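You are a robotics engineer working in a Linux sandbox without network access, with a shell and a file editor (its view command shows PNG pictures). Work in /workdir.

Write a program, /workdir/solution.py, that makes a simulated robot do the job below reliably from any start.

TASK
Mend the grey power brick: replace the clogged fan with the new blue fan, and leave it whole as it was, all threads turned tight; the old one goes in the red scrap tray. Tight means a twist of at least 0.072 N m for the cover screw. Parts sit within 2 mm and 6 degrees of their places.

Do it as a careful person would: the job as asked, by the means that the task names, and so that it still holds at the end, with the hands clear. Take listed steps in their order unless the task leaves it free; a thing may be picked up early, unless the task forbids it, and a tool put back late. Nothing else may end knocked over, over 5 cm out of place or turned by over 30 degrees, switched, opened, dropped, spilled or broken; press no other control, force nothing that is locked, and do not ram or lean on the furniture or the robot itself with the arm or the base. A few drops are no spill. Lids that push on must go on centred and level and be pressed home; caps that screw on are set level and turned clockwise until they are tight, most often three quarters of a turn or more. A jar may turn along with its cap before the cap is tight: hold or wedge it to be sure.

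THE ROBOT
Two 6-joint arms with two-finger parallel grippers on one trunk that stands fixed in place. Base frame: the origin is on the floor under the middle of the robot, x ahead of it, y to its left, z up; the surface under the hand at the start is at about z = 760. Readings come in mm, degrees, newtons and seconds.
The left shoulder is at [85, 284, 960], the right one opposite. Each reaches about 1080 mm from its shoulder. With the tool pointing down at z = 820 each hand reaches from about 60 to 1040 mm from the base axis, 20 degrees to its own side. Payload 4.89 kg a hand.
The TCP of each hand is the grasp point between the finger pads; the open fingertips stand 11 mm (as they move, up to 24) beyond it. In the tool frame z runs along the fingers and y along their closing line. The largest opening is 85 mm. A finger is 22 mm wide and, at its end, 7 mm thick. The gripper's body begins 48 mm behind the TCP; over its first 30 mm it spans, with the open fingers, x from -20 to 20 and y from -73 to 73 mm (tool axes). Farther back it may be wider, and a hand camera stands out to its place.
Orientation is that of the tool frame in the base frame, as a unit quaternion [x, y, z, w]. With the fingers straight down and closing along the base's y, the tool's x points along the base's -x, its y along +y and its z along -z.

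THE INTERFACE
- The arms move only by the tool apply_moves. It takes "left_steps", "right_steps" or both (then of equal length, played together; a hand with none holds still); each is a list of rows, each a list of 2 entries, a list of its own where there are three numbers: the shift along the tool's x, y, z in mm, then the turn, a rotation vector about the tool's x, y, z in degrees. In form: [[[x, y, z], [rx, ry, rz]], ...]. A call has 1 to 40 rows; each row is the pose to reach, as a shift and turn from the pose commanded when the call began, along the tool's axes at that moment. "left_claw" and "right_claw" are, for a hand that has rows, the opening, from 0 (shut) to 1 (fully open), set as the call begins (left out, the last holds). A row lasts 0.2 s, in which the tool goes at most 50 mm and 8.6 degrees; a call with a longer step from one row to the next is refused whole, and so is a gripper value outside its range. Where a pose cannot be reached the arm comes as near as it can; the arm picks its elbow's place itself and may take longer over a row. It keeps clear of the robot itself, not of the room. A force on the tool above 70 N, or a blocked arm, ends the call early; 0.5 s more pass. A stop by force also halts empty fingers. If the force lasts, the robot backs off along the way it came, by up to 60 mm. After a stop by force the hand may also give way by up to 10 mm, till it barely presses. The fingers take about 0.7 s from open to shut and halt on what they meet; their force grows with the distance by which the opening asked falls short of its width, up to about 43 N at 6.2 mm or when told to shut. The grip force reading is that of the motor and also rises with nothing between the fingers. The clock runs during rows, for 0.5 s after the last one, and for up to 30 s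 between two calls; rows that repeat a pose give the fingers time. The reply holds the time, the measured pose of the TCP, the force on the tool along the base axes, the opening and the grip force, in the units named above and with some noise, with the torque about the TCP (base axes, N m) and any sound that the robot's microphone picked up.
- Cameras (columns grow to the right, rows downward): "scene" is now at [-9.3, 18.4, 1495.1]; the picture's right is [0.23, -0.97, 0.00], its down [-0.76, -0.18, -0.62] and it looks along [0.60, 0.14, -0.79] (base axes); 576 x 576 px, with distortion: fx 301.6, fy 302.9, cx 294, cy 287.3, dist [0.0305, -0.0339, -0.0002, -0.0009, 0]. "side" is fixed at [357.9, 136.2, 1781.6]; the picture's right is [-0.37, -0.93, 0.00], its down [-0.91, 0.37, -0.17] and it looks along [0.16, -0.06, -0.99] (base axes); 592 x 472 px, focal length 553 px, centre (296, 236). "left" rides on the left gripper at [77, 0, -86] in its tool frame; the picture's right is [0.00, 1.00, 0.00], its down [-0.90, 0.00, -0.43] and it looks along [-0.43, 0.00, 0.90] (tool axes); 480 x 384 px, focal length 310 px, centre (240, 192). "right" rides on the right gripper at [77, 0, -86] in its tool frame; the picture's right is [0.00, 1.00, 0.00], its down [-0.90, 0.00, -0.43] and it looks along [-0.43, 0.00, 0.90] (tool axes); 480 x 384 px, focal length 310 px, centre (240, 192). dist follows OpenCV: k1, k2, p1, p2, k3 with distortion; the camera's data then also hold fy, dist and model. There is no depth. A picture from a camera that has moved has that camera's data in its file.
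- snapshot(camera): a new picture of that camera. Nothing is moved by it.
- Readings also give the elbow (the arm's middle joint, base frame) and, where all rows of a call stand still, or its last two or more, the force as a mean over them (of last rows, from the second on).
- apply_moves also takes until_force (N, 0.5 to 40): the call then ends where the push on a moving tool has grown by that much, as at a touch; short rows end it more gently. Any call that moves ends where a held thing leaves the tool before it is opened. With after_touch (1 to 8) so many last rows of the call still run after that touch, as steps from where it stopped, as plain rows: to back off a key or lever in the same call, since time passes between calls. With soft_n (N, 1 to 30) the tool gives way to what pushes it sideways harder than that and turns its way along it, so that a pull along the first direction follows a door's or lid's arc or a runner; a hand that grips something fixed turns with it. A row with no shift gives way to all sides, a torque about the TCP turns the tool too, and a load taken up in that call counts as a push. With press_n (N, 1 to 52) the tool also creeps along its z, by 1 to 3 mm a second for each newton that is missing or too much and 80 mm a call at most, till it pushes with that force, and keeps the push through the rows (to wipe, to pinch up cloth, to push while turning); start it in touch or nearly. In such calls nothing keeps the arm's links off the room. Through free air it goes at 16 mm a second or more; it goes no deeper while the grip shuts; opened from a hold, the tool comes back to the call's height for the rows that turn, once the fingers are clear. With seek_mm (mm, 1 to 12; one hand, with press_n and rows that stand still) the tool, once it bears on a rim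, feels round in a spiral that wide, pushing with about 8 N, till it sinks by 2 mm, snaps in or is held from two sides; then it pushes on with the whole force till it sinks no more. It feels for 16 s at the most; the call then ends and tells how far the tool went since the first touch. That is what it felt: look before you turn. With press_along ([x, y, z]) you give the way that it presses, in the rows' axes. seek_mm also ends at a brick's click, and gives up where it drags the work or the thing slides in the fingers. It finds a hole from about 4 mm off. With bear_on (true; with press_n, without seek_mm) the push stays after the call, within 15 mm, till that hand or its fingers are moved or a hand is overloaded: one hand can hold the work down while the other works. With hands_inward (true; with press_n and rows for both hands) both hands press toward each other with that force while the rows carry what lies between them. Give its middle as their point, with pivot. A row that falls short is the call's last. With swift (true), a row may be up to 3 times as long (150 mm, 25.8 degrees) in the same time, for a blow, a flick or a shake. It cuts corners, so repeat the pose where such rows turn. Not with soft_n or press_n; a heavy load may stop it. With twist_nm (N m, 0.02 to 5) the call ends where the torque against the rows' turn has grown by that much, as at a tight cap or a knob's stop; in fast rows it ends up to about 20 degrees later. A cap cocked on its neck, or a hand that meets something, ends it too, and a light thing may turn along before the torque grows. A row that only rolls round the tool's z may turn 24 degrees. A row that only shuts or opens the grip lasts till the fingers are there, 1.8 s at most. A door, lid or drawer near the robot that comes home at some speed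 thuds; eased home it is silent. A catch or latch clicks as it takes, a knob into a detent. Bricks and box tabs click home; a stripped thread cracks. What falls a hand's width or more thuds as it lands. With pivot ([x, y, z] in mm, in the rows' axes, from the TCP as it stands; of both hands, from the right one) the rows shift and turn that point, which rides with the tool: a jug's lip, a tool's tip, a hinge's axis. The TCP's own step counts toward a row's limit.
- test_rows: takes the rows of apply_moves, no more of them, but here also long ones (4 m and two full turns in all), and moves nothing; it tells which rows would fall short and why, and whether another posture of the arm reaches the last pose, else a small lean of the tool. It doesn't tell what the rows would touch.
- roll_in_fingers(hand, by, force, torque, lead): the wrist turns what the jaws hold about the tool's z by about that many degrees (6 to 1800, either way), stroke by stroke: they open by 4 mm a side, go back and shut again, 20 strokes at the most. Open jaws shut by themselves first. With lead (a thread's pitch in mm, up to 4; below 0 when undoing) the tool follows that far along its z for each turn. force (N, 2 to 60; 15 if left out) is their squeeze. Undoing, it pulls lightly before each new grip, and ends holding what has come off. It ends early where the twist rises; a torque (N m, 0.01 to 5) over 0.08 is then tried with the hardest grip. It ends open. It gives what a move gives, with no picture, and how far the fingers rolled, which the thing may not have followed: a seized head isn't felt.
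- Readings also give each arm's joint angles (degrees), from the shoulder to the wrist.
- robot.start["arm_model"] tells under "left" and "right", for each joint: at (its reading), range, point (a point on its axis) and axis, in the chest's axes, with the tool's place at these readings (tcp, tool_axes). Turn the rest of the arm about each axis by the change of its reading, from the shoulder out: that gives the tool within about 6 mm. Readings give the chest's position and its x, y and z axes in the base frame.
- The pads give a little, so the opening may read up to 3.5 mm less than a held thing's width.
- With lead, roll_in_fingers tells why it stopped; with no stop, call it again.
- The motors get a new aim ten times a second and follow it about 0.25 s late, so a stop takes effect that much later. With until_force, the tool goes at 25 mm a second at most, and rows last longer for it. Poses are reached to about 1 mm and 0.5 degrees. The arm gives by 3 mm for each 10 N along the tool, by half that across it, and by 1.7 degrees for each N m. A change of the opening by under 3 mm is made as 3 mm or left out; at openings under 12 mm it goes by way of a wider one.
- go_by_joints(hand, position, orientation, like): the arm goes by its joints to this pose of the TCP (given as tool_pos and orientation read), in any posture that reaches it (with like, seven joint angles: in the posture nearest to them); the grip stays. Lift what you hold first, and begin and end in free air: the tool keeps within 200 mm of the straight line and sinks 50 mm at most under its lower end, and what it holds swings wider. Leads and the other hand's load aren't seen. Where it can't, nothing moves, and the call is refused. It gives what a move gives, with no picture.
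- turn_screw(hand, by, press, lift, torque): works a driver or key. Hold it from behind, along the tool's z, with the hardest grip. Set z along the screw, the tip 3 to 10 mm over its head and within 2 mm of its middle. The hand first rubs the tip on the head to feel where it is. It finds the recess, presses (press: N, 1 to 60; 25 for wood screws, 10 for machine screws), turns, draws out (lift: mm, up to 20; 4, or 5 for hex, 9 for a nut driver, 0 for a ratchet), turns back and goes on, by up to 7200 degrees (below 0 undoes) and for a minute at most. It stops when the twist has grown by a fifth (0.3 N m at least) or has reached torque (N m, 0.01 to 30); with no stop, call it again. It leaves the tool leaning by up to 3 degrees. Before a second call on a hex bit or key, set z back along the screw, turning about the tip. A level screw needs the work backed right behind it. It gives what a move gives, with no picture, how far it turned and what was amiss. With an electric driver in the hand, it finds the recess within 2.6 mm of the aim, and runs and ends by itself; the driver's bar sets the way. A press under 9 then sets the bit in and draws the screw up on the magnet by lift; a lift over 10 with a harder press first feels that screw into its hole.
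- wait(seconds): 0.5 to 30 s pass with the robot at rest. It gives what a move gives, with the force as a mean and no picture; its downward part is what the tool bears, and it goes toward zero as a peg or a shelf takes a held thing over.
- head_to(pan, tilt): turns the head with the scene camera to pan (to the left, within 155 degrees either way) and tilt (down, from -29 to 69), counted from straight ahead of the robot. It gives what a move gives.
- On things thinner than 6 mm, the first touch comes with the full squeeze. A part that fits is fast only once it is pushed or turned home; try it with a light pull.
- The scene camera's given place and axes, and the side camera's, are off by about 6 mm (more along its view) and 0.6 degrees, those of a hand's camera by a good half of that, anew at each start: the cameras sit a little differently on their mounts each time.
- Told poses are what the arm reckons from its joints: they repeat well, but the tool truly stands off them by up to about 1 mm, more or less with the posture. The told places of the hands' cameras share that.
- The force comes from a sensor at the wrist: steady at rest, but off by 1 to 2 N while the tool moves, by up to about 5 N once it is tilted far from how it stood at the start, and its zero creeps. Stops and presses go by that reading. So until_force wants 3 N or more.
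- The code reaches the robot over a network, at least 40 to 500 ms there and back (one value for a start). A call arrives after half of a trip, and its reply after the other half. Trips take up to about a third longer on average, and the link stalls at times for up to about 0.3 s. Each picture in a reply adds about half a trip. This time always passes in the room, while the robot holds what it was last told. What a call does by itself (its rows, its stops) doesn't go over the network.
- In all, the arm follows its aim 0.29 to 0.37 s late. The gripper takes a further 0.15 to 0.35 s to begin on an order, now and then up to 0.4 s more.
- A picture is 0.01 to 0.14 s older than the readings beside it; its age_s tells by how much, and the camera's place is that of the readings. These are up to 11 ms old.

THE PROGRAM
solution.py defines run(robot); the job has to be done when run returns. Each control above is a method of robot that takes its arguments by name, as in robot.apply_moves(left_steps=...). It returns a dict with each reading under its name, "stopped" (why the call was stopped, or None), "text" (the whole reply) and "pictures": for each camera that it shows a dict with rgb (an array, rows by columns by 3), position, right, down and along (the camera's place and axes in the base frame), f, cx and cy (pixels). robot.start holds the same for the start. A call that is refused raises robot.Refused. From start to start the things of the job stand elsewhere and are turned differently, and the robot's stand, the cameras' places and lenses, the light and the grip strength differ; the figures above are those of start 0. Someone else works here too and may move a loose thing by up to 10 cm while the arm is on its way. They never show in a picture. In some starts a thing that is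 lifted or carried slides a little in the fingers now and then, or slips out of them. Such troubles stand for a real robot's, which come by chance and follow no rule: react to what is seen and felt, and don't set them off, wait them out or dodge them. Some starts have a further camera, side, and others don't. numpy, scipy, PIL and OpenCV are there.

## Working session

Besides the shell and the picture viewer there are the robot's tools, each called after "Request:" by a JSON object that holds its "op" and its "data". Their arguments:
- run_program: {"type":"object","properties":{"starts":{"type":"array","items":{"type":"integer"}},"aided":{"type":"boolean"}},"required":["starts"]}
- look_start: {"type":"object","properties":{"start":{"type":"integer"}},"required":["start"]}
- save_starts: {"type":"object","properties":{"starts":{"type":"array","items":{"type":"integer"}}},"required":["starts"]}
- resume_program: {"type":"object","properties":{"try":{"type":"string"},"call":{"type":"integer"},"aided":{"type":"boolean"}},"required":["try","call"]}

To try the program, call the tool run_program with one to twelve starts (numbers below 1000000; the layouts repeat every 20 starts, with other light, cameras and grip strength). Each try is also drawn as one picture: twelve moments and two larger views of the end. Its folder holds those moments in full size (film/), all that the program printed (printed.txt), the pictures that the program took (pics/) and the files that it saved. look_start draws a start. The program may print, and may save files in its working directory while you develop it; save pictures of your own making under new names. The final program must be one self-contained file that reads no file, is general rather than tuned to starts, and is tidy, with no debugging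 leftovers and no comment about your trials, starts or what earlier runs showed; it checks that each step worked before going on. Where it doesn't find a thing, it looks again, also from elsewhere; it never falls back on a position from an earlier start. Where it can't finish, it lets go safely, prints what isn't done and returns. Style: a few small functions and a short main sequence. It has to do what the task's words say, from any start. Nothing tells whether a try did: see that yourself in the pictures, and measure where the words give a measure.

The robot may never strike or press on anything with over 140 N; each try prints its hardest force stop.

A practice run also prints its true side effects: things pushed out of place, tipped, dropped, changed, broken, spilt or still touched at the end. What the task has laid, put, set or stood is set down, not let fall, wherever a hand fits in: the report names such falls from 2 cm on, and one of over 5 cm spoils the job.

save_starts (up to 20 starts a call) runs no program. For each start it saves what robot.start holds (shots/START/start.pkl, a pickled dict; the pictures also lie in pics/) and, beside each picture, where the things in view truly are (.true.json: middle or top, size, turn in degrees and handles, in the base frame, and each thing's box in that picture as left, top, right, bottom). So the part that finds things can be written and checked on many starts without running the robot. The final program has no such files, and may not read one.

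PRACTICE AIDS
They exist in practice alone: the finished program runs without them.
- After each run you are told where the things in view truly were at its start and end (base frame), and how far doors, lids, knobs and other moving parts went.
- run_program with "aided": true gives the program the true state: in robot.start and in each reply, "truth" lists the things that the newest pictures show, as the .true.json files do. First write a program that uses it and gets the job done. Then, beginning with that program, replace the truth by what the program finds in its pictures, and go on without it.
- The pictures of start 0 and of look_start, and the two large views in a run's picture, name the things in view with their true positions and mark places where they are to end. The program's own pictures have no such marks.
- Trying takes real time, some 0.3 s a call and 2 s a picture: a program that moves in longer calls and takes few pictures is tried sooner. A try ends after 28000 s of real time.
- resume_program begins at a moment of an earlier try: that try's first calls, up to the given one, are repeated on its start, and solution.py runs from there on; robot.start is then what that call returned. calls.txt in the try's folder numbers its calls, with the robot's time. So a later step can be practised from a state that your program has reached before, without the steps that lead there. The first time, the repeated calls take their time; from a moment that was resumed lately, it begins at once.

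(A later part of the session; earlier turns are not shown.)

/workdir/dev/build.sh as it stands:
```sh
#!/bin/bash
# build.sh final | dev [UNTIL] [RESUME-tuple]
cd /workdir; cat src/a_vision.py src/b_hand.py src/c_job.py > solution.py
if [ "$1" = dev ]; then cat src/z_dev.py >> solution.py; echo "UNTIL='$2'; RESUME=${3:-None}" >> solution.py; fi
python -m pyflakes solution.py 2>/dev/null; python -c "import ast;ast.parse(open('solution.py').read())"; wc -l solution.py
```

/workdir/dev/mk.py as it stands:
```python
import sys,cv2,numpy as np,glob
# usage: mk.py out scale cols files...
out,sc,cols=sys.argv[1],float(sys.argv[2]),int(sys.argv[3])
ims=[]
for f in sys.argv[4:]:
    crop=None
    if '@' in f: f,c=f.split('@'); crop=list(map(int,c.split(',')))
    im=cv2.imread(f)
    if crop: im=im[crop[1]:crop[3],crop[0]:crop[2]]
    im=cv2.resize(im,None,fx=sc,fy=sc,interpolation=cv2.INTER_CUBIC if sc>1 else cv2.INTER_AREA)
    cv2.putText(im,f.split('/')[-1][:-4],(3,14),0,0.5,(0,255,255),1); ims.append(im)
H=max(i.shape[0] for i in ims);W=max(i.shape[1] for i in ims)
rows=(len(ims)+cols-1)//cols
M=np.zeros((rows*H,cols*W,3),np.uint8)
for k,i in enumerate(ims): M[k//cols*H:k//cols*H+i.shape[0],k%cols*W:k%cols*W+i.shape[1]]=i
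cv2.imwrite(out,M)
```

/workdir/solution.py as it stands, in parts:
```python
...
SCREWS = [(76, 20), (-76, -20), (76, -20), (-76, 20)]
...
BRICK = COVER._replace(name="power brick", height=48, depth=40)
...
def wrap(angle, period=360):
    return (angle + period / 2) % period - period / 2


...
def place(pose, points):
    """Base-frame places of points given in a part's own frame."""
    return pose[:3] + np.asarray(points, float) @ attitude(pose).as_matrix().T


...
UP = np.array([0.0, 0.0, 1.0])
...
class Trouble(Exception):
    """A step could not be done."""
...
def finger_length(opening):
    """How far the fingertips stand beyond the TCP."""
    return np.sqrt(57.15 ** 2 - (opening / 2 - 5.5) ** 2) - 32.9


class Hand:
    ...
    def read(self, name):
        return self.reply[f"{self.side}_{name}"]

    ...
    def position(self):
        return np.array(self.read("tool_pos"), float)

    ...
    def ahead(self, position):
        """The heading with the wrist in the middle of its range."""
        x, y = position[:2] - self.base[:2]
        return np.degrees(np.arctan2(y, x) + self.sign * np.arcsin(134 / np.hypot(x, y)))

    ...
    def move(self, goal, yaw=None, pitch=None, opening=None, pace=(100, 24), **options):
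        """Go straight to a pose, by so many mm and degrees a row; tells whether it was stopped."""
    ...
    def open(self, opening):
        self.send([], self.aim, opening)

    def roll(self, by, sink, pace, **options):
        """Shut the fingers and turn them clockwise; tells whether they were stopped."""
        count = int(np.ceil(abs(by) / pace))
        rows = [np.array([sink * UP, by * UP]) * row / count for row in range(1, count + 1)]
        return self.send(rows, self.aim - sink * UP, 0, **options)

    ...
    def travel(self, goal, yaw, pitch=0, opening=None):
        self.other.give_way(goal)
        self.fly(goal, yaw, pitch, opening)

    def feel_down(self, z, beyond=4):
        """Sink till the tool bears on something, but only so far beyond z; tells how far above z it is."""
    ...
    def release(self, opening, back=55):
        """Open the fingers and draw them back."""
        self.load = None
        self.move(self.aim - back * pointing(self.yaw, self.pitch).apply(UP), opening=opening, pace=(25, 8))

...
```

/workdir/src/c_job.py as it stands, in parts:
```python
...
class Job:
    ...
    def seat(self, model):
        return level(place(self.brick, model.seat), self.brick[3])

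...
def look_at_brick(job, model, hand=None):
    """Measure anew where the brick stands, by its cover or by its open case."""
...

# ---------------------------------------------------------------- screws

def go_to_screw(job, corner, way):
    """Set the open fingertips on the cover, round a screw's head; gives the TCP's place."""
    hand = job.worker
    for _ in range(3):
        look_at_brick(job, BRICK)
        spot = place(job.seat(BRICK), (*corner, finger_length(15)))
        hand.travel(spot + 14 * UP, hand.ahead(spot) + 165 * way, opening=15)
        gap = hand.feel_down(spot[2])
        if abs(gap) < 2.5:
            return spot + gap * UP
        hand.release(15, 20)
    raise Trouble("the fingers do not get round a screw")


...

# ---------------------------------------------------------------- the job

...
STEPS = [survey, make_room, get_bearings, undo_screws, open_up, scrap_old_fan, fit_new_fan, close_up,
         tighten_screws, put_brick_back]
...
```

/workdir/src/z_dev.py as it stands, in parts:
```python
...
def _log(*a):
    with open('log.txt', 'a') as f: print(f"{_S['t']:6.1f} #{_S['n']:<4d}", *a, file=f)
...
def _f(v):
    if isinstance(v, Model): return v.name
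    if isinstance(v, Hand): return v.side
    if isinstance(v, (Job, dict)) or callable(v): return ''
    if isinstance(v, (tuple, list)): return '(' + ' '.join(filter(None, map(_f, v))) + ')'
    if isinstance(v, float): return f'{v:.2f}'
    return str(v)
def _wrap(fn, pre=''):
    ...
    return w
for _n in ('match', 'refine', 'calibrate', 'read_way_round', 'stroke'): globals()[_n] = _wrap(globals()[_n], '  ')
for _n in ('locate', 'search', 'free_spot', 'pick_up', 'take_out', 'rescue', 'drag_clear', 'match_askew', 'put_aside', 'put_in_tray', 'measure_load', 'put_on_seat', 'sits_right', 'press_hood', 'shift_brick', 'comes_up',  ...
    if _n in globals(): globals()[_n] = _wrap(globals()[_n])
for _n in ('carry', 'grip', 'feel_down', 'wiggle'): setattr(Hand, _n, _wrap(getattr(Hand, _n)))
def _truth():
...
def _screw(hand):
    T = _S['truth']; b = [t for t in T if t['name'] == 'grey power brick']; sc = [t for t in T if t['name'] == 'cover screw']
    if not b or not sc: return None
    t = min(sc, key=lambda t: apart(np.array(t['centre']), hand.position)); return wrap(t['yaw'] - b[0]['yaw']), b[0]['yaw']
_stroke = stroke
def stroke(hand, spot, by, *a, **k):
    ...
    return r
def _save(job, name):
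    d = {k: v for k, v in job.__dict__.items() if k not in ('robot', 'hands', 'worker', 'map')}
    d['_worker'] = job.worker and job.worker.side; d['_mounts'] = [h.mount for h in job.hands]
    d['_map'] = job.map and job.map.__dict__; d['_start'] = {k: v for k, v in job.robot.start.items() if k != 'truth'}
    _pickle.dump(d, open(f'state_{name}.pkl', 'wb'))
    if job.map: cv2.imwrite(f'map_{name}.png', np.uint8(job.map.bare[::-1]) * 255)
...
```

```bash
cd /workdir && grep -E "SCREW|feel_down" runs/034_start19/log.txt
```

```text
 563.5 #6    feel_down (left 832.03)  -> 0.47
 569.5 #8    SCREW 330 {'twist_nm': 0.08} False turned 330 past -37.0 brick -81.0 Tz 0.0 gf 29.9 z -0.8 
 578.6 #10   SCREW 330 {'twist_nm': 0.08} False turned 330 past -67.0 brick -81.0 Tz 0.01 gf 29.5 z -0.9 
 587.7 #12   SCREW 330 {'twist_nm': 0.08} False turned 330 past -98.0 brick -81.0 Tz 0.0 gf 30.1 z -0.3 
 596.4 #14   SCREW 330 {'twist_nm': 0.08} False turned 330 past -128.0 brick -81.0 Tz 0.01 gf 29.9 z -0.8 
 610.1 #16   SCREW 110 {'twist_nm': 0.06} False turned 110 past -18.0 brick -81.0 Tz 0.02 gf 30.3 z 0.0 
 614.6 #18   SCREW 110 {'twist_nm': 0.06} True turned 4 past -12.0 brick -81.0 Tz -0.05 gf 30.2 z 0.4 
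```

```bash
cd /workdir && grep -E "mv l" runs/034_start19/log.txt | cut -c1-230
```

```text
 555.6 #2        mv l 1  [391.5, 631.5, 872.2] j7 -43.7 F [0.0, -0.5, 0.7] Tz 0.0 op 85.1 gf 0.1  
 559.9 #4        mv l 11 {'swift': 1, 'left_claw': 0.176} [381.4, 552.7, 846.1] j7 165.0 F [-0.4, 0.4, 0.4] Tz 0.0 op 15.2 gf 0.1  
 561.2 #5        mv l 2 {'until_force': 8} [381.6, 552.8, 837.5] j7 164.9 F [-0.1, -0.2, 0.4] Tz 0.01 op 15.2 gf 0.1  
 563.5 #6        mv l 10 {'until_force': 4} [381.8, 552.8, 832.5] j7 164.9 F [-0.8, -0.5, 1.9] Tz 0.02 op 15.2 gf 0.1  stopped in row 8 (left hand): the force on the tool changed by as much as was asked; the commanded pose now li
 564.8 #7        mv l 2 {'left_claw': 0.176} [381.9, 552.9, 834.5] j7 164.9 F [-0.4, 0.2, 0.5] Tz 0.0 op 15.2 gf 0.0  
 569.5 #8        mv l 15 {'twist_nm': 0.08, 'left_claw': 0.0} [381.9, 552.7, 833.8] j7 -165.0 F [-0.5, -0.2, 0.0] Tz 0.0 op 8.8 gf 29.9  
 574.0 #9        mv l 16 {'swift': 1, 'left_claw': 0.176} [381.5, 552.4, 834.3] j7 164.9 F [-0.3, 0.0, 0.3] Tz 0.0 op 14.4 gf 0.0  
 578.6 #10       mv l 15 {'twist_nm': 0.08, 'left_claw': 0.0} [381.9, 552.4, 833.7] j7 -165.0 F [-1.4, 0.6, 0.0] Tz 0.01 op 8.8 gf 29.5  
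 582.8 #11       mv l 16 {'swift': 1, 'left_claw': 0.176} [381.9, 552.5, 834.9] j7 164.9 F [-0.3, -0.2, 0.6] Tz 0.01 op 14.7 gf 0.1  
 587.7 #12       mv l 15 {'twist_nm': 0.08, 'left_claw': 0.0} [381.4, 552.5, 834.3] j7 -165.0 F [-1.2, 0.0, -0.4] Tz 0.0 op 8.8 gf 30.1  
 592.1 #13       mv l 16 {'swift': 1, 'left_claw': 0.176} [381.9, 552.9, 834.7] j7 164.9 F [0.2, -0.1, 0.3] Tz 0.01 op 14.7 gf 0.1  
 596.4 #14       mv l 15 {'twist_nm': 0.08, 'left_claw': 0.0} [381.2, 552.4, 833.8] j7 -165.1 F [-0.3, -0.2, 0.1] Tz 0.01 op 8.8 gf 29.9  
 600.8 #15       mv l 16 {'swift': 1, 'left_claw': 0.176} [381.7, 552.9, 834.0] j7 165.0 F [-0.1, 0.4, 0.5] Tz 0.0 op 14.7 gf 0.1  
 610.1 #16       mv l 38 {'twist_nm': 0.06, 'left_claw': 0.0} [382.1, 552.2, 833.8] j7 55.2 F [-0.6, -0.5, 0.3] Tz 0.02 op 8.8 gf 30.3  
 612.7 #17       mv l 7 {'swift': 1, 'left_claw': 0.176} [381.7, 551.9, 834.0] j7 165.0 F [-0.3, 0.1, 0.4] Tz 0.0 op 14.7 gf 0.1  
 614.6 #18       mv l 38 {'twist_nm': 0.06, 'left_claw': 0.0} [381.8, 552.1, 834.2] j7 160.7 F [0.0, -0.3, 0.3] Tz -0.05 op 8.8 gf 30.2  stopped in row 4 (left hand): the torque grew by the amount asked; the commanded pose is now 
 616.3 #19       mv l 2 {'left_claw': 0.176} [381.8, 552.0, 834.2] j7 165.1 F [0.3, -0.1, 0.3] Tz 0.01 op 15.2 gf 0.1  
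 625.5 #20       mv l 39 {'twist_nm': 0.11, 'left_claw': 0.0} [382.5, 552.4, 835.8] j7 127.4 F [1.2, 0.5, 5.7] Tz 0.03 op 0.0 gf 19.8  
 627.8 #21       mv l 3 {'left_claw': 0.165} [381.8, 552.1, 873.2] j7 126.9 F [-0.2, -0.4, 0.3] Tz 0.0 op 14.1 gf 0.0  
 629.2 #22       mv l 3 {'swift': 1} [381.9, 552.1, 1049.1] j7 127.3 F [0.2, -0.1, 0.1] Tz -0.01 op 14.1 gf 0.1  
```

```bash
cd /workdir && ls runs/034_start19/pics | tail -8; python dev/mk.py dev/a.png 2 2 $(ls runs/034_start19/pics/*left.png | tail -1) $(ls runs/033_start19/pics/*left.png | tail -1); grep -il "cylinder\|dome" -r start0 2>/dev/null | head
```

```text
322_left.json
322_left.png
325_left.json
325_left.png
```

View /workdir/dev/a.png

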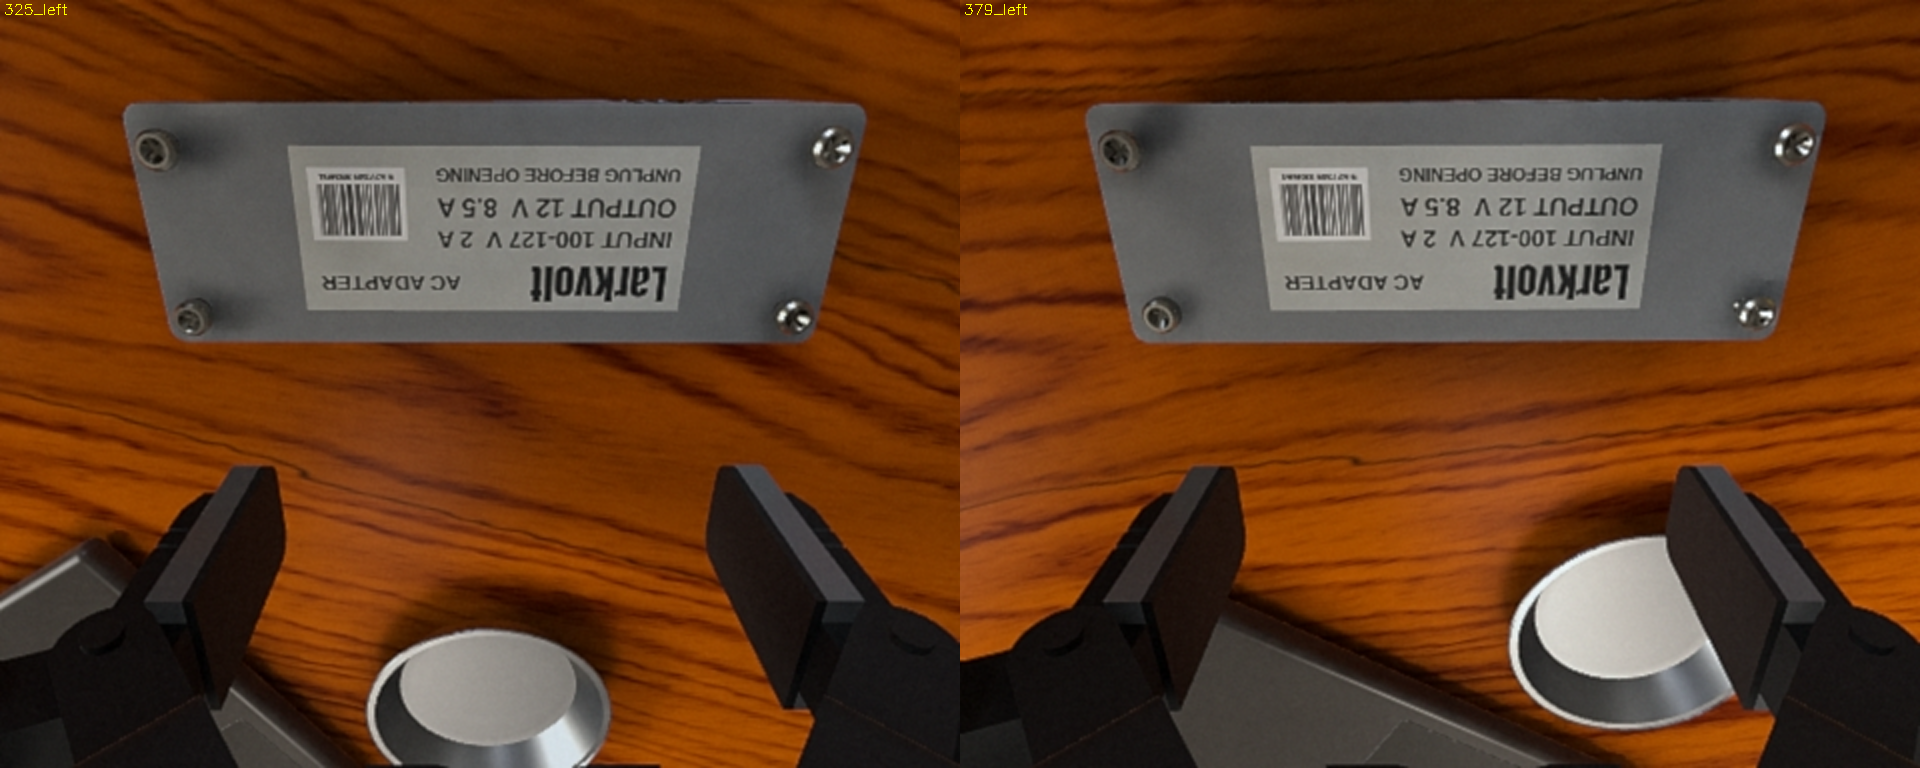

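```bash
cd /workdir && python - <<'E'
p='src/c_job.py'; s=open(p).read()
a=s.index('def go_to_screw('); b=s.index('# ---------------------------------------------------------------- the job')
s=s[:a]+'''class Screw:
    """A screw of the cover between the worker's fingertips; way is 1 to tighten it and -1 to undo it."""

    def __init__(self, job, corner, way):
        self.job, self.hand, self.corner, self.way = job, job.worker, corner, way
        self.spot = self.approach()

    def approach(self):
        """Set the open fingertips on the cover, round the head; gives the TCP's place."""
        for _ in range(3):
            look_at_brick(self.job, BRICK)
            spot = place(self.job.seat(BRICK), (*self.corner, finger_length(15)))
            self.hand.travel(spot + 14 * UP, self.hand.ahead(spot) + 165 * self.way, opening=15)
            gap = self.hand.feel_down(spot[2])
            if abs(gap) < 2.5:
                return spot + gap * UP
            self.let_go()
        raise Trouble("the fingers do not get round a screw")

    def let_go(self):
        self.hand.release(15, 25)

    def stroke(self, by, pace, gap=0.6, **options):
        """Grip the head anew, by gap over the cover, and turn it; tells whether the twist stopped it."""
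        for _ in range(3):
            self.hand.move(self.spot + gap * UP, self.hand.ahead(self.spot) + 165 * self.way, opening=15)
            stopped = self.hand.roll(by * self.way, PITCH * by * self.way / 360, pace, **options)
            if 4 < self.hand.read("opening") < 12:
                return stopped
            self.let_go()
            self.spot = self.approach()
        raise Trouble("the fingers slip off a screw")

    def comes_up(self):
        """Tell by a light pull whether the screw is out of its thread."""
        hand, spot = self.hand, self.hand.aim
        hand.move(spot + 2.5 * UP)
        pulling = hand.force
        hand.move(spot)
        hand.open(15)
        return hand.force - pulling < 1.4


def undo_screw(job, corner, least):
    screw = Screw(job, corner, -1)
    for strokes in range(1, 15):
        screw.stroke(330, 24)
        if strokes >= least and screw.comes_up():
            return screw.let_go()
    raise Trouble("a screw does not come undone")


def tighten_screw(job, corner):
    """Run a screw down, slowly near its seat, and turn it on till it stands a good twist."""
    screw = Screw(job, corner, 1)
    for _ in range(4):
        if screw.stroke(330, 24, gap=1.9, twist_nm=0.08):      # the thread draws the fingers down
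            break
    twists = [0.11, 0.11, 0.1, 0.09, 0.08, 0.08]
    for _ in range(20):
        if twists and screw.stroke(110, 3, gap=0.8, twist_nm=0.06) and screw.stroke(38, 1, twist_nm=twists.pop(0)):
            return screw.let_go()
    raise Trouble("a screw does not get tight")


'''+s[b:]
s=s.replace('''# ---------------------------------------------------------------- screws

''','''# ---------------------------------------------------------------- screws

PITCH = 0.7


''')
open(p,'w').write(s)
p='src/z_dev.py'; s=open(p).read()
s=s.replace("'read_way_round', 'stroke')","'read_way_round')")
s=s.replace("for _n in ('carry',","Screw.comes_up = _wrap(Screw.comes_up)\nfor _n in ('carry',")
s=s.replace("isinstance(v, (Job, dict))","isinstance(v, (Job, dict, Screw))")
a=s.index('_stroke = stroke'); b=s.index('def _save(job, name):')
s=s[:a]+'''_stroke = Screw.stroke
def _stroke2(self, by, *a, **k):
    hand = self.hand
    if not hasattr(self, 'catch'): self.catch = _screw(hand)
    r = _stroke(self, by, *a, **k); n = _screw(hand)
    if n and self.catch: _log('SCREW' if self.way > 0 else 'UNDO', by, k, r, 'turned', round(165 - hand.read('joint angles')[6] * hand.sign), 'past', wrap(self.catch[0] - n[0]), 'brick', n[1], 'Tz', hand.read('torque')[2], 'gf', hand.read('grasp_force'), 'z', round(hand.position[2] - self.spot[2], 1), hand.reply.get('heard', ''))
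    return r
Screw.stroke = _stroke2
'''+s[b:]
open(p,'w').write(s)
E
cat > dev/exp1.py <<'E'
def tighten_screw2(job, corner):
    screw = Screw(job, corner, 1)
    for _ in range(4):
        screw.stroke(330, 24, gap=1.9, twist_nm=0.08)
    screw.stroke(75, 3, twist_nm=0.05)
    for tw in (0.03,0.04,0.05,0.06,0.07,0.08,0.09,0.1,0.11,0.12,0.13,0.14): screw.stroke(30, 1, twist_nm=tw)
    screw.let_go()
def tighten_screws(job):
    for corner in SCREWS[:3]: tighten_screw(job, corner)
    tighten_screw2(job, SCREWS[3])
STEPS[-2] = tighten_screws
E
dev/build.sh dev "put_brick_back" "('031_*','tighten_screws')"; echo "EXP='/workdir/dev/exp1.py'" >> solution.py
```

```text
1165 solution.py
```

Request:
{"op": "resume_program", "data": {"try": "031_start19", "call": 275, "aided": true}}

```text
start 19: the program ran to its end; ended at 722 s after 58 calls; force stops 0; side effects: none; picture: runs/035_start19/film.png
truly, at the start (base frame, mm): grey power brick middle [361.0, 653.0, 777.0], turned -81.0 degrees; new blue fan middle [435.0, 496.0, 765.0], turned 174.0 degrees; brick cover middle [361.0, 653.0, 797.0], turned -81.0 degrees; cover screw middle [329.0, 724.0, 799.0], turned -81.0 degrees; scrap top [337.0, 194.0, 764.0], turned -59.0 degrees; yellow cloth middle [397.0, 986.0, 774.0], its own corners [[409.0, 1057.0, 761.0], [358.0, 990.0, 761.0], [393.0, 858.0, 761.0], [481.0, 1055.0, 761.0]], 26% lying open; red scrap tray middle [337.0, 194.0, 771.0], turned -59.0 degrees; cleaning cloth middle [633.0, 98.0, 761.0], its own corners [[544.0, 170.0, 761.0], [561.0, 13.0, 761.0], [718.0, 28.0, 761.0], [701.0, 184.0, 761.0]], 100% lying open; pen middle [765.0, 100.0, 765.0], turned -82.0 degrees; laptop power button middle [627.0, 349.0,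 769.0], slid to -0.0 (shut 0.0, open 2.0)
truly, at the end (base frame, mm): grey power brick middle [348.0, 625.0, 777.0], turned -80.0 degrees; brick cover middle [348.0, 625.0, 797.0], turned -81.0 degrees; cover screw middle [316.0, 697.0, 799.0], turned 139.0 degrees; cover screw middle [355.0, 703.0, 802.0], turned 140.0 degrees; cover screw middle [341.0, 547.0, 802.0], turned 144.0 degrees; cover screw middle [381.0, 554.0, 799.0], turned 90.0 degrees; clogged fan middle [336.0, 194.0, 769.0], turned -149.0 degrees; scrap top [337.0, 194.0, 764.0], turned -59.0 degrees; parts dish middle [565.0, 660.0, 770.0], turned -90.0 degrees; cross screwdriver middle [277.0, 411.0, 775.0], turned -88.0 degrees; yellow cloth middle [397.0, 986.0, 774.0], its own corners [[409.0, 1057.0, 761.0], [358.0, 990.0, 761.0], [393.0, 858.0, 761.0], [481.0, 1055.0, 761.0]], 26% lying open
truly, parts that move: laptop power button slides from 0 (shut) to 2 (open) mm: -0 at the start, -0 to -0 on the way, -0 at the end; laptop lid turns from 0 (shut) to 125 (open) degrees: 108.1 at the start, 108.1 to 108.1 on the way, 108.1 at the end
resume (0.6000000000000227, '/workdir/runs/031_start19/log.txt')
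FAILED in tighten_screws 718.5 Trouble('the fingers slip off a screw')
```

```bash
cd /workdir && grep -E "SCREW|feel_down" runs/035_start19/log.txt
```

```text
 563.5 #6    feel_down (left 832.03)  -> 0.57
 569.4 #8    SCREW 330 {'gap': 1.9, 'twist_nm': 0.08} False turned 330 past -35.0 brick -81.0 Tz 0.01 gf 29.9 z 1.2 
 578.5 #10   SCREW 330 {'gap': 1.9, 'twist_nm': 0.08} False turned 330 past -65.0 brick -81.0 Tz 0.01 gf 29.8 z 1.1 
 587.8 #12   SCREW 330 {'gap': 1.9, 'twist_nm': 0.08} False turned 330 past -95.0 brick -81.0 Tz 0.0 gf 30.1 z 1.2 
 596.9 #14   SCREW 330 {'gap': 1.9, 'twist_nm': 0.08} False turned 330 past -126.0 brick -81.0 Tz 0.01 gf 29.4 z 0.9 
 611.0 #16   SCREW 110 {'gap': 0.8, 'twist_nm': 0.06} False turned 110 past -16.0 brick -81.0 Tz 0.03 gf 30.4 z 1.2 
 615.4 #18   SCREW 110 {'gap': 0.8, 'twist_nm': 0.06} True turned 3 past -12.0 brick -81.0 Tz -0.03 gf 30.2 z 1.0 
 621.5 #20   SCREW 38 {'twist_nm': 0.11} True turned 7 past -5.0 brick -81.0 Tz -0.02 gf 30.1 z 1.0 
 635.4 #26   feel_down (left 832.03)  -> 0.27
 642.1 #28   SCREW 330 {'gap': 1.9, 'twist_nm': 0.08} False turned 330 past -30.0 brick -82.0 Tz 0.01 gf 29.9 z 1.3 
 651.2 #30   SCREW 330 {'gap': 1.9, 'twist_nm': 0.08} False turned 330 past -63.0 brick -82.0 Tz 0.02 gf 29.6 z 1.2 
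 660.3 #32   SCREW 330 {'gap': 1.9, 'twist_nm': 0.08} False turned 330 past -93.0 brick -82.0 Tz 0.01 gf 29.6 z 1.0 
 683.0 #40   feel_down (left 832.03)  -> 0.37
 700.6 #48   feel_down (left 832.03)  -> 0.37
 718.5 #56   feel_down (left 832.03)  -> 0.47
```

```bash
cd /workdir && grep -E "mv l|locate" runs/035_start19/log.txt | cut -c1-230 | tail -36
```

```text
 627.0 #23   locate (left power brick [349.94 624.29 807.82 -80.88   0.     0.  ])  -> [350.55 624.4  807.82 -81.7    0.     0.  ]
 631.5 #24       mv l 12 {'swift': 1, 'left_claw': 0.176} [319.0, 696.2, 845.9] j7 165.2 F [0.2, -0.2, 0.4] Tz 0.01 op 14.4 gf 0.0  
 632.8 #25       mv l 2 {'until_force': 8} [319.3, 696.1, 838.1] j7 165.3 F [0.1, -0.1, 0.8] Tz 0.0 op 14.4 gf 0.0  
 635.4 #26       mv l 11 {'until_force': 4} [318.9, 696.1, 832.3] j7 165.3 F [0.0, 0.2, 1.3] Tz 0.01 op 14.4 gf 0.0  stopped in row 10 (left hand): the force on the tool changed by as much as was asked; the commanded pose now l
 636.6 #27       mv l 2 {'left_claw': 0.176} [320.4, 697.3, 834.0] j7 165.4 F [-0.1, 0.2, -0.1] Tz -0.01 op 14.4 gf 0.1  
 642.1 #28       mv l 15 {'twist_nm': 0.08, 'left_claw': 0.0} [320.6, 697.1, 833.6] j7 -164.8 F [0.5, 0.1, 0.4] Tz 0.01 op 8.8 gf 29.9  
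 646.5 #29       mv l 16 {'swift': 1, 'left_claw': 0.176} [319.9, 696.7, 834.1] j7 164.8 F [0.1, -0.2, 0.3] Tz 0.01 op 14.7 gf 0.1  
 651.2 #30       mv l 15 {'twist_nm': 0.08, 'left_claw': 0.0} [319.7, 696.8, 833.5] j7 -165.1 F [-0.4, -0.2, 0.7] Tz 0.02 op 8.8 gf 29.6  
 655.6 #31       mv l 16 {'swift': 1, 'left_claw': 0.176} [319.7, 697.0, 834.1] j7 164.7 F [0.0, 0.1, 0.1] Tz 0.01 op 14.4 gf 0.1  
 660.3 #32       mv l 15 {'twist_nm': 0.08, 'left_claw': 0.0} [319.6, 696.6, 833.3] j7 -165.1 F [-0.4, 0.2, 0.5] Tz 0.01 op 8.8 gf 29.6  
 665.1 #33       mv l 16 {'swift': 1, 'left_claw': 0.176} [319.7, 696.7, 834.7] j7 164.8 F [0.2, -0.6, 0.5] Tz 0.0 op 14.4 gf 0.0  
 669.4 #34       mv l 15 {'twist_nm': 0.08, 'left_claw': 0.0} [320.2, 697.4, 836.2] j7 -165.0 F [2.0, 0.9, 6.3] Tz 0.01 op 0.0 gf 20.0  
 671.6 #35       mv l 3 {'left_claw': 0.176} [320.1, 697.1, 858.7] j7 -165.2 F [0.4, -0.1, 0.2] Tz -0.01 op 14.7 gf 0.1  
 674.9 #36       mv l 7 {'swift': 1, 'left_claw': 1.0} [392.5, 631.4, 873.0] j7 -44.0 F [-0.6, 0.3, 0.0] Tz -0.01 op 85.1 gf 0.1  
 674.9 #37   locate (left power brick [350.55 624.4  807.82 -81.7    0.     0.  ])  -> [348.17 625.61 807.82 -80.48   0.     0.  ]
 679.4 #38       mv l 12 {'swift': 1, 'left_claw': 0.176} [315.7, 696.9, 846.5] j7 165.1 F [-0.1, -0.3, 0.4] Tz 0.0 op 14.7 gf 0.0  
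 680.6 #39       mv l 2 {'until_force': 8} [316.0, 697.2, 838.2] j7 164.7 F [0.4, 0.3, 0.1] Tz 0.01 op 14.7 gf 0.0  
 683.0 #40       mv l 11 {'until_force': 4} [316.0, 697.0, 832.4] j7 164.8 F [0.1, 0.1, 0.9] Tz 0.01 op 14.7 gf 0.0  stopped in row 9 (left hand): the force on the tool changed by as much as was asked; the commanded pose now li
 684.3 #41       mv l 2 {'left_claw': 0.176} [316.1, 696.8, 834.5] j7 165.5 F [-0.4, 0.1, 0.2] Tz 0.0 op 14.7 gf 0.0  
 687.8 #42       mv l 15 {'twist_nm': 0.08, 'left_claw': 0.0} [316.2, 697.4, 835.8] j7 17.7 F [-0.2, 0.2, 1.6] Tz 0.0 op 0.0 gf 19.7  stopped in row 8 (left hand): the held thing left the tool; the commanded pose is now the measur
 689.4 #43       mv l 2 {'left_claw': 0.176} [316.2, 697.2, 860.9] j7 17.6 F [-0.2, 0.1, 0.0] Tz -0.01 op 14.7 gf 0.2  
 692.5 #44       mv l 6 {'swift': 1, 'left_claw': 1.0} [389.5, 632.5, 872.9] j7 -43.2 F [-0.5, 0.5, 0.0] Tz 0.0 op 85.1 gf 0.1  
 692.5 #45   locate (left power brick [348.17 625.61 807.82 -80.48   0.     0.  ])  -> [348.22 625.49 807.82 -80.49   0.     0.  ]
 697.0 #46       mv l 12 {'swift': 1, 'left_claw': 0.176} [316.2, 697.3, 845.7] j7 164.9 F [0.3, -0.3, 0.5] Tz 0.0 op 15.7 gf 0.2  
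 698.3 #47       mv l 2 {'until_force': 8} [316.1, 697.1, 837.9] j7 164.8 F [0.2, 0.1, 0.5] Tz 0.01 op 15.7 gf 0.0  
 700.6 #48       mv l 10 {'until_force': 4} [316.2, 697.2, 832.4] j7 164.8 F [0.0, -0.2, 1.6] Tz 0.0 op 15.7 gf 0.0  stopped in row 8 (left hand): the force on the tool changed by as much as was asked; the commanded pose now li
 701.9 #49       mv l 2 {'left_claw': 0.176} [316.3, 697.1, 834.5] j7 164.9 F [0.1, -0.3, 0.4] Tz 0.0 op 15.7 gf 0.0  
 704.6 #50       mv l 15 {'twist_nm': 0.08, 'left_claw': 0.0} [316.1, 697.7, 836.1] j7 110.0 F [0.4, 0.1, 1.6] Tz 0.0 op 0.0 gf 19.4  stopped in row 4 (left hand): the held thing left the tool; the commanded pose is now the measur
 706.2 #51       mv l 2 {'left_claw': 0.176} [316.0, 697.3, 860.7] j7 109.7 F [-0.4, -0.7, 0.0] Tz -0.01 op 14.7 gf 0.0  
 710.0 #52       mv l 10 {'swift': 1, 'left_claw': 1.0} [390.3, 632.6, 872.3] j7 -43.3 F [-0.5, 0.1, 0.5] Tz 0.0 op 85.1 gf 0.0  
 710.0 #53   locate (left power brick [348.22 625.49 807.82 -80.49   0.     0.  ])  -> [348.53 625.28 807.82 -80.62   0.     0.  ]
 715.0 #54       mv l 12 {'swift': 1, 'left_claw': 0.176} [315.4, 696.6, 846.2] j7 165.0 F [-0.2, -0.1, 0.2] Tz 0.0 op 14.4 gf 0.0  
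 716.2 #55       mv l 2 {'until_force': 8} [315.6, 696.8, 838.0] j7 165.4 F [-0.3, -0.2, 0.8] Tz 0.01 op 14.4 gf 0.0  
 718.5 #56       mv l 10 {'until_force': 4} [315.8, 696.5, 832.5] j7 165.4 F [-0.1, -0.4, 0.9] Tz 0.02 op 14.4 gf 0.0  stopped in row 8 (left hand): the force on the tool changed by as much as was asked; the commanded pose now li
 720.3 #57       mv l 3 {'left_claw': 0.334} [315.8, 696.4, 872.4] j7 165.1 F [-0.3, -0.2, 0.3] Tz 0.0 op 28.5 gf 0.1  
 721.8 #58       mv l 3 {'swift': 1} [315.4, 696.9, 1049.7] j7 165.2 F [-0.4, 0.1, 0.8] Tz 0.0 op 28.5 gf 0.1  
```

```bash
cd /workdir && python - <<'E'
p='src/c_job.py'; s=open(p).read()
a=s.index('    def stroke(self'); b=s.index('def undo_screw(')
s=s[:a]+'''    def held(self):
        return 4 < self.hand.read("opening") < 12

    def stroke(self, by, pace, gap=0.5, **options):
        """Grip the head anew, by gap over the cover, and turn it; tells whether the twist stopped it."""
        self.hand.move(self.spot + gap * UP, self.hand.ahead(self.spot) + 165 * self.way, opening=15)
        stopped = self.hand.roll(by * self.way, PITCH * by * self.way / 360, pace, **options)
        if not self.held():
            self.let_go()
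            self.spot = self.approach()
        return stopped and self.held()

    def comes_up(self):
        """Tell by a light pull whether the screw is out of its thread."""
        hand, spot = self.hand, self.hand.aim
        hand.move(spot + 2.5 * UP)
        pulling, held = hand.force, self.held()
        hand.move(spot)
        hand.open(15)
        return held and hand.force - pulling < 1.4


'''+s[b:]
s=s.replace('''        if screw.stroke(330, 24, gap=1.9, twist_nm=0.08):      # the thread draws the fingers down
            break
''','''        screw.stroke(330, 24, gap=1.3, twist_nm=0.07)       # the thread draws the fingers down
''').replace("screw.stroke(110, 3, gap=0.8, twist_nm=0.06)","screw.stroke(110, 3, twist_nm=0.06)")
open(p,'w').write(s)
E
sed -i 's/gap=1.9, twist_nm=0.08/gap=1.3, twist_nm=0.07/' dev/exp1.py
dev/build.sh dev "put_brick_back" "('031_*','tighten_screws')"; echo "EXP='/workdir/dev/exp1.py'" >> solution.py
```

```text
1165 solution.py
```

Request:
{"op": "resume_program", "data": {"try": "031_start19", "call": 275, "aided": true}}

```text
start 19: the program ran to its end; ended at 984 s after 113 calls; force stops 0; side effects: none; picture: runs/036_start19/film.png
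truly, at the start (base frame, mm): grey power brick middle [361.0, 653.0, 777.0], turned -81.0 degrees; new blue fan middle [435.0, 496.0, 765.0], turned 174.0 degrees; brick cover middle [361.0, 653.0, 797.0], turned -81.0 degrees; cover screw middle [329.0, 724.0, 799.0], turned -81.0 degrees; scrap top [337.0, 194.0, 764.0], turned -59.0 degrees; yellow cloth middle [397.0, 986.0, 774.0], its own corners [[409.0, 1057.0, 761.0], [358.0, 990.0, 761.0], [393.0, 858.0, 761.0], [481.0, 1055.0, 761.0]], 26% lying open; red scrap tray middle [337.0, 194.0, 771.0], turned -59.0 degrees; cleaning cloth middle [633.0, 98.0, 761.0], its own corners [[544.0, 170.0, 761.0], [561.0, 13.0, 761.0], [718.0, 28.0, 761.0], [701.0, 184.0, 761.0]], 100% lying open; pen middle [765.0, 100.0, 765.0], turned -82.0 degrees; laptop power button middle [627.0, 349.0, 769.0], slid to -0.0 (shut 0.0, open 2.0)
truly, at the end (base frame, mm): grey power brick middle [350.0, 623.0, 777.0], turned -82.0 degrees; brick cover middle [350.0, 622.0, 797.0], turned -82.0 degrees; cover screw middle [319.0, 695.0, 799.0], turned 126.0 degrees; cover screw middle [359.0, 701.0, 799.0], turned 129.0 degrees; cover screw middle [340.0, 545.0, 799.0], turned 144.0 degrees; cover screw middle [380.0, 550.0, 799.0], turned 89.0 degrees; clogged fan middle [336.0, 194.0, 769.0], turned -149.0 degrees; scrap top [337.0, 194.0, 764.0], turned -59.0 degrees; parts dish middle [565.0, 660.0, 770.0], turned -90.0 degrees; yellow cloth middle [397.0, 986.0, 774.0], its own corners [[409.0, 1057.0, 761.0], [358.0, 990.0, 761.0], [393.0, 858.0, 761.0], [481.0, 1055.0, 761.0]], 26% lying open; cross screwdriver middle [277.0, 411.0, 775.0], turned -88.0 degrees
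truly, parts that move: laptop power button slides from 0 (shut) to 2 (open) mm: -0 at the start, -0 to -0 on the way, -0 at the end; laptop lid turns from 0 (shut) to 125 (open) degrees: 108.1 at the start, 108.1 to 108.1 on the way, 108.1 at the end; blower rotor turns from 0 (shut) to 360 (open) degrees: -0 at the start, -0 to -0 on the way, -0 at the end
resume (0.6000000000000227, '/workdir/runs/031_start19/log.txt')
done 980.5 real 810
```

```bash
cd /workdir && grep -E "SCREW|feel_down" runs/036_start19/log.txt | cut -c14-
```

```text
feel_down (left 832.03)  -> 0.57
SCREW 330 {'gap': 1.3, 'twist_nm': 0.07} False turned 330 past -29.0 brick -81.0 Tz 0.01 gf 29.9 z 0.0 
SCREW 330 {'gap': 1.3, 'twist_nm': 0.07} False turned 330 past -60.0 brick -81.0 Tz 0.0 gf 30.1 z 0.4 
SCREW 330 {'gap': 1.3, 'twist_nm': 0.07} False turned 331 past -91.0 brick -81.0 Tz 0.01 gf 30.3 z 0.3 
SCREW 330 {'gap': 1.3, 'twist_nm': 0.07} False turned 330 past -122.0 brick -81.0 Tz 0.01 gf 29.4 z 0.7 
SCREW 110 {'twist_nm': 0.06} True turned 108 past -14.0 brick -81.0 Tz -0.03 gf 29.9 z 0.9 
SCREW 38 {'twist_nm': 0.11} True turned 9 past -6.0 brick -81.0 Tz -0.02 gf 29.8 z 0.9 
feel_down (left 832.03)  -> 0.37
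SCREW 330 {'gap': 1.3, 'twist_nm': 0.07} False turned 330 past -29.0 brick -81.0 Tz 0.03 gf 30.2 z 0.3 
SCREW 330 {'gap': 1.3, 'twist_nm': 0.07} False turned 330 past -62.0 brick -81.0 Tz 0.01 gf 29.4 z 0.7 
SCREW 330 {'gap': 1.3, 'twist_nm': 0.07} False turned 330 past -93.0 brick -81.0 Tz 0.01 gf 30.0 z 0.4 
SCREW 330 {'gap': 1.3, 'twist_nm': 0.07} False turned 330 past -123.0 brick -81.0 Tz 0.0 gf 29.8 z 0.4 
SCREW 110 {'twist_nm': 0.06} False turned 110 past -16.0 brick -81.0 Tz 0.05 gf 29.7 z 0.2 
SCREW 110 {'twist_nm': 0.06} True turned 2 past -14.0 brick -81.0 Tz -0.05 gf 29.7 z 1.1 
SCREW 38 {'twist_nm': 0.11} False turned 38 past -4.0 brick -81.0 Tz 0.07 gf 29.9 z 0.4 
SCREW 110 {'twist_nm': 0.06} True turned 2 past -4.0 brick -81.0 Tz -0.08 gf 30.1 z 0.4 
SCREW 38 {'twist_nm': 0.11} False turned 38 past -1.0 brick -82.0 Tz 0.03 gf 29.6 z 0.4 
SCREW 110 {'twist_nm': 0.06} True turned 1 past -1.0 brick -82.0 Tz -0.07 gf 30.4 z 0.3 
SCREW 38 {'twist_nm': 0.1} False turned 38 past 3.0 brick -82.0 Tz 0.04 gf 29.9 z 0.3 
SCREW 110 {'twist_nm': 0.06} True turned 1 past 3.0 brick -82.0 Tz -0.05 gf 29.7 z 0.3 
SCREW 38 {'twist_nm': 0.09} True turned 0 past 3.0 brick -82.0 Tz -0.04 gf 29.6 z 0.3 
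feel_down (left 832.03)  -> 0.37
SCREW 330 {'gap': 1.3, 'twist_nm': 0.07} False turned 330 past -30.0 brick -81.0 Tz 0.0 gf 30.2 z 0.4 
SCREW 330 {'gap': 1.3, 'twist_nm': 0.07} False turned 330 past -61.0 brick -82.0 Tz 0.01 gf 29.8 z 0.7 
SCREW 330 {'gap': 1.3, 'twist_nm': 0.07} False turned 330 past -91.0 brick -82.0 Tz 0.02 gf 29.9 z 0.4 
SCREW 330 {'gap': 1.3, 'twist_nm': 0.07} False turned 330 past -123.0 brick -82.0 Tz 0.01 gf 29.9 z 0.4 
SCREW 110 {'twist_nm': 0.06} False turned 110 past -13.0 brick -82.0 Tz 0.02 gf 30.0 z 0.6 
SCREW 110 {'twist_nm': 0.06} True turned 5 past -7.0 brick -82.0 Tz -0.06 gf 29.9 z 0.6 
SCREW 38 {'twist_nm': 0.11} True turned 12 past -1.0 brick -82.0 Tz -0.03 gf 29.8 z 0.6 
feel_down (left 832.03)  -> 0.37
SCREW 330 {'gap': 1.3, 'twist_nm': 0.07} False turned 330 past -33.0 brick -82.0 Tz 0.01 gf 29.7 z 0.3 
SCREW 330 {'gap': 1.3, 'twist_nm': 0.07} False turned 330 past -62.0 brick -82.0 Tz 0.02 gf 29.8 z 0.4 
SCREW 330 {'gap': 1.3, 'twist_nm': 0.07} False turned 330 past -92.0 brick -82.0 Tz 0.01 gf 29.6 z 1.0 
SCREW 330 {'gap': 1.3, 'twist_nm': 0.07} False turned 330 past -122.0 brick -82.0 Tz 0.01 gf 30.1 z 0.4 
SCREW 75 {'twist_nm': 0.05} False turned 75 past -47.0 brick -82.0 Tz 0.02 gf 30.0 z 0.3 
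SCREW 30 {'twist_nm': 0.03} False turned 30 past -17.0 brick -82.0 Tz 0.02 gf 29.7 z 0.4 
SCREW 30 {'twist_nm': 0.04} True turned 5 past -12.0 brick -82.0 Tz -0.02 gf 29.5 z 0.5 
SCREW 30 {'twist_nm': 0.05} True turned 1 past -12.0 brick -82.0 Tz -0.03 gf 30.2 z 0.6 
SCREW 30 {'twist_nm': 0.06} True turned 3 past -9.0 brick -82.0 Tz -0.01 gf 29.8 z 0.6 
SCREW 30 {'twist_nm': 0.07} True turned 1 past -8.0 brick -82.0 Tz -0.04 gf 29.9 z 0.6 
SCREW 30 {'twist_nm': 0.08} True turned 1 past -7.0 brick -82.0 Tz -0.05 gf 29.8 z 0.6 
SCREW 30 {'twist_nm': 0.09} True turned 3 past -6.0 brick -82.0 Tz -0.01 gf 30.1 z 0.7 
SCREW 30 {'twist_nm': 0.1} True turned 28 past -1.0 brick -82.0 Tz -0.04 gf 29.7 z 0.6 
SCREW 30 {'twist_nm': 0.11} False turned 30 past 2.0 brick -82.0 Tz 0.04 gf 29.9 z 0.6 
SCREW 30 {'twist_nm': 0.12} False turned 30 past 5.0 brick -82.0 Tz 0.04 gf 29.9 z 0.5 
SCREW 30 {'twist_nm': 0.13} False turned 30 past 8.0 brick -82.0 Tz 0.03 gf 30.3 z 0.6 
SCREW 30 {'twist_nm': 0.14} False turned 30 past 10.0 brick -82.0 Tz 0.04 gf 29.6 z 0.6 
```

```bash
cd /workdir && python - <<'E'
p='src/c_job.py'; s=open(p).read()
a=s.index('    twists = [0.11'); b=s.index('    raise Trouble("a screw does not get tight")')
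s=s[:a]+'''    for _ in range(18):
        if screw.stroke(110, 3, twist_nm=0.06) and screw.stroke(25, 1, twist_nm=0.085):
            screw.stroke(22, 1, twist_nm=0.15)
            return screw.let_go()
'''+s[b:]
s=s.replace("and turn it on till it stands a good twist.","till it stands a good twist; then nip it up.")
open(p,'w').write(s)
E
cat > dev/exp1.py <<'E'
def tighten_screw2(job, corner):
    screw = Screw(job, corner, 1)
    for _ in range(4):
        screw.stroke(330, 24, gap=1.3, twist_nm=0.07)
    screw.stroke(85, 3, twist_nm=0.05)
    for tw in (0.03,0.04,0.05,0.06,0.07,0.08,0.09,0.1,0.11,0.12,0.13,0.14,0.15,0.16,0.18): screw.stroke(20, 1, twist_nm=tw)
    screw.let_go()
def tighten_screws(job):
    for corner in SCREWS[:3]: tighten_screw(job, corner)
    tighten_screw2(job, SCREWS[3])
STEPS[-2] = tighten_screws
E
dev/build.sh dev "put_brick_back" "('031_*','tighten_screws')"; echo "EXP='/workdir/dev/exp1.py'" >> solution.py; grep -A4 "grip (left power\|grip (right power" runs/031_start17/log.txt | cut -c1-200 | head
```

```text
1165 solution.py
 162.7 #116  grip (left power brick [882.3  120.61 808.   270.79   0.     0.  ] -89.21)  -> True
 163.7 #117      mv l 1  [882.3, 120.7, 792.3] j7 -78.0 F [-0.8, 0.5, -7.2] Tz -0.01 op 58.0 gf 40.7  
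 165.0 #118      mv l 2  [870.0, 151.3, 795.1] j7 -80.0 F [-0.2, 0.4, -6.4] Tz -0.01 op 58.0 gf 40.9  
 165.0 #118  carry (left [869.47 150.68 808.   270.83   0.     0.  ])  -> 788.00
 167.9 #119      mv l 11 {'until_force': 4} [870.0, 150.8, 788.0] j7 -79.9 F [-0.2, 1.3, -5.1] Tz 0.04 op 58.0 gf 40.5  stopped in row 11 (left hand): the force on the tool changed by as much as was a
```

Request:
{"op": "resume_program", "data": {"try": "031_start0", "call": 231, "aided": true}}

```text
start 0: the program ran to its end; ended at 903 s after 115 calls; force stops 0; side effects: none; picture: runs/037_start0/film.png
truly, at the start (base frame, mm): grey power brick middle [759.0, 216.0, 777.0], turned -137.0 degrees; new blue fan middle [681.0, 106.0, 765.0], turned 23.0 degrees; brick cover middle [759.0, 216.0, 797.0], turned -137.0 degrees; cover screw middle [801.0, 282.0, 799.0], turned -137.0 degrees; cover screw middle [828.0, 253.0, 799.0], turned -137.0 degrees; cover screw middle [690.0, 178.0, 799.0], turned -137.0 degrees; cover screw middle [718.0, 149.0, 799.0], turned -137.0 degrees; scrap top [387.0, -52.0, 764.0], turned -138.0 degrees; laptop power button middle [726.0, -90.0, 769.0], slid to -0.0 (shut 0.0, open 2.0); red scrap tray middle [387.0, -52.0, 771.0], turned -138.0 degrees; cleaning cloth middle [553.0, -272.0, 761.0], its own corners [[540.0, -159.0, 761.0], [442.0, -281.0, 761.0], [563.0, -382.0, 761.0], [661.0, -259.0, 761.0]], 100% lying open; cross screwdriver middle [563.0, 175.0, 775.0], turned -149.0 degrees; laptop lid middle [878.0, -166.0, 881.0], turned to 108.1 degrees (shut 0.0, open 125.0); pen middle [647.0, -364.0, 765.0], turned -127.0 degrees; stapler arm middle [749.0, -383.0, 801.0], turned to -0.0 degrees (shut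 0.0, open 9.0); laptop middle [885.0, -21.0, 768.0], turned 177.0 degrees
truly, at the end (base frame, mm): grey power brick middle [756.0, 213.0, 777.0], turned -138.0 degrees; new blue fan middle [729.0, 189.0, 795.0], turned -137.0 degrees; brick cover middle [755.0, 213.0, 797.0], turned -138.0 degrees; cover screw middle [798.0, 279.0, 799.0], turned 39.0 degrees; cover screw middle [825.0, 249.0, 799.0], turned -109.0 degrees; cover screw middle [686.0, 176.0, 799.0], turned 53.0 degrees; cover screw middle [713.0, 147.0, 799.0], turned 58.0 degrees; clogged fan middle [388.0, -52.0, 769.0], turned 135.0 degrees; scrap top [387.0, -52.0, 764.0], turned -138.0 degrees; parts dish middle [902.0, 173.0, 770.0], turned -135.0 degrees; cross screwdriver middle [563.0, 175.0, 775.0], turned -149.0 degrees; laptop middle [885.0, -21.0, 768.0], turned 177.0 degrees; base cover middle [1147.0, 241.0, 800.0], turned -138.0 degrees; kitchen scale tare button middle [438.0, -756.0, 719.0], slid to -0.0 (shut 0.0, open 2.0); power brick middle [1143.0, 237.0, 780.0], turned -138.0 degrees; yellow cloth middle [1014.0, 523.0, 774.0], its own corners [[1071.0, 565.0, 761.0], [989.0, 553.0, 761.0], [920.0, 435.0, 761.0], [1122.0, 513.0, 761.0]], 26% lying open
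truly, parts that move: laptop power button slides from 0 (shut) to 2 (open) mm: -0 at the start, -0 to -0 on the way, -0 at the end; laptop lid turns from 0 (shut) to 125 (open) degrees: 108.1 at the start, 108.1 to 108.1 on the way, 108.1 at the end; stapler arm turns from 0 (shut) to 9 (open) degrees: -0 at the start, -0 to -0 on the way, -0 at the end; kitchen scale tare button slides from 0 (shut) to 2 (open) mm: -0 at the start, -0 to -0 on the way, -0 at the end; blower rotor turns from 0 (shut) to 360 (open) degrees: -0 at the start, -0 to -0 on the way, -0 at the end
resume (0.5, '/workdir/runs/031_start0/log.txt')
done 899.4 real 1535
```

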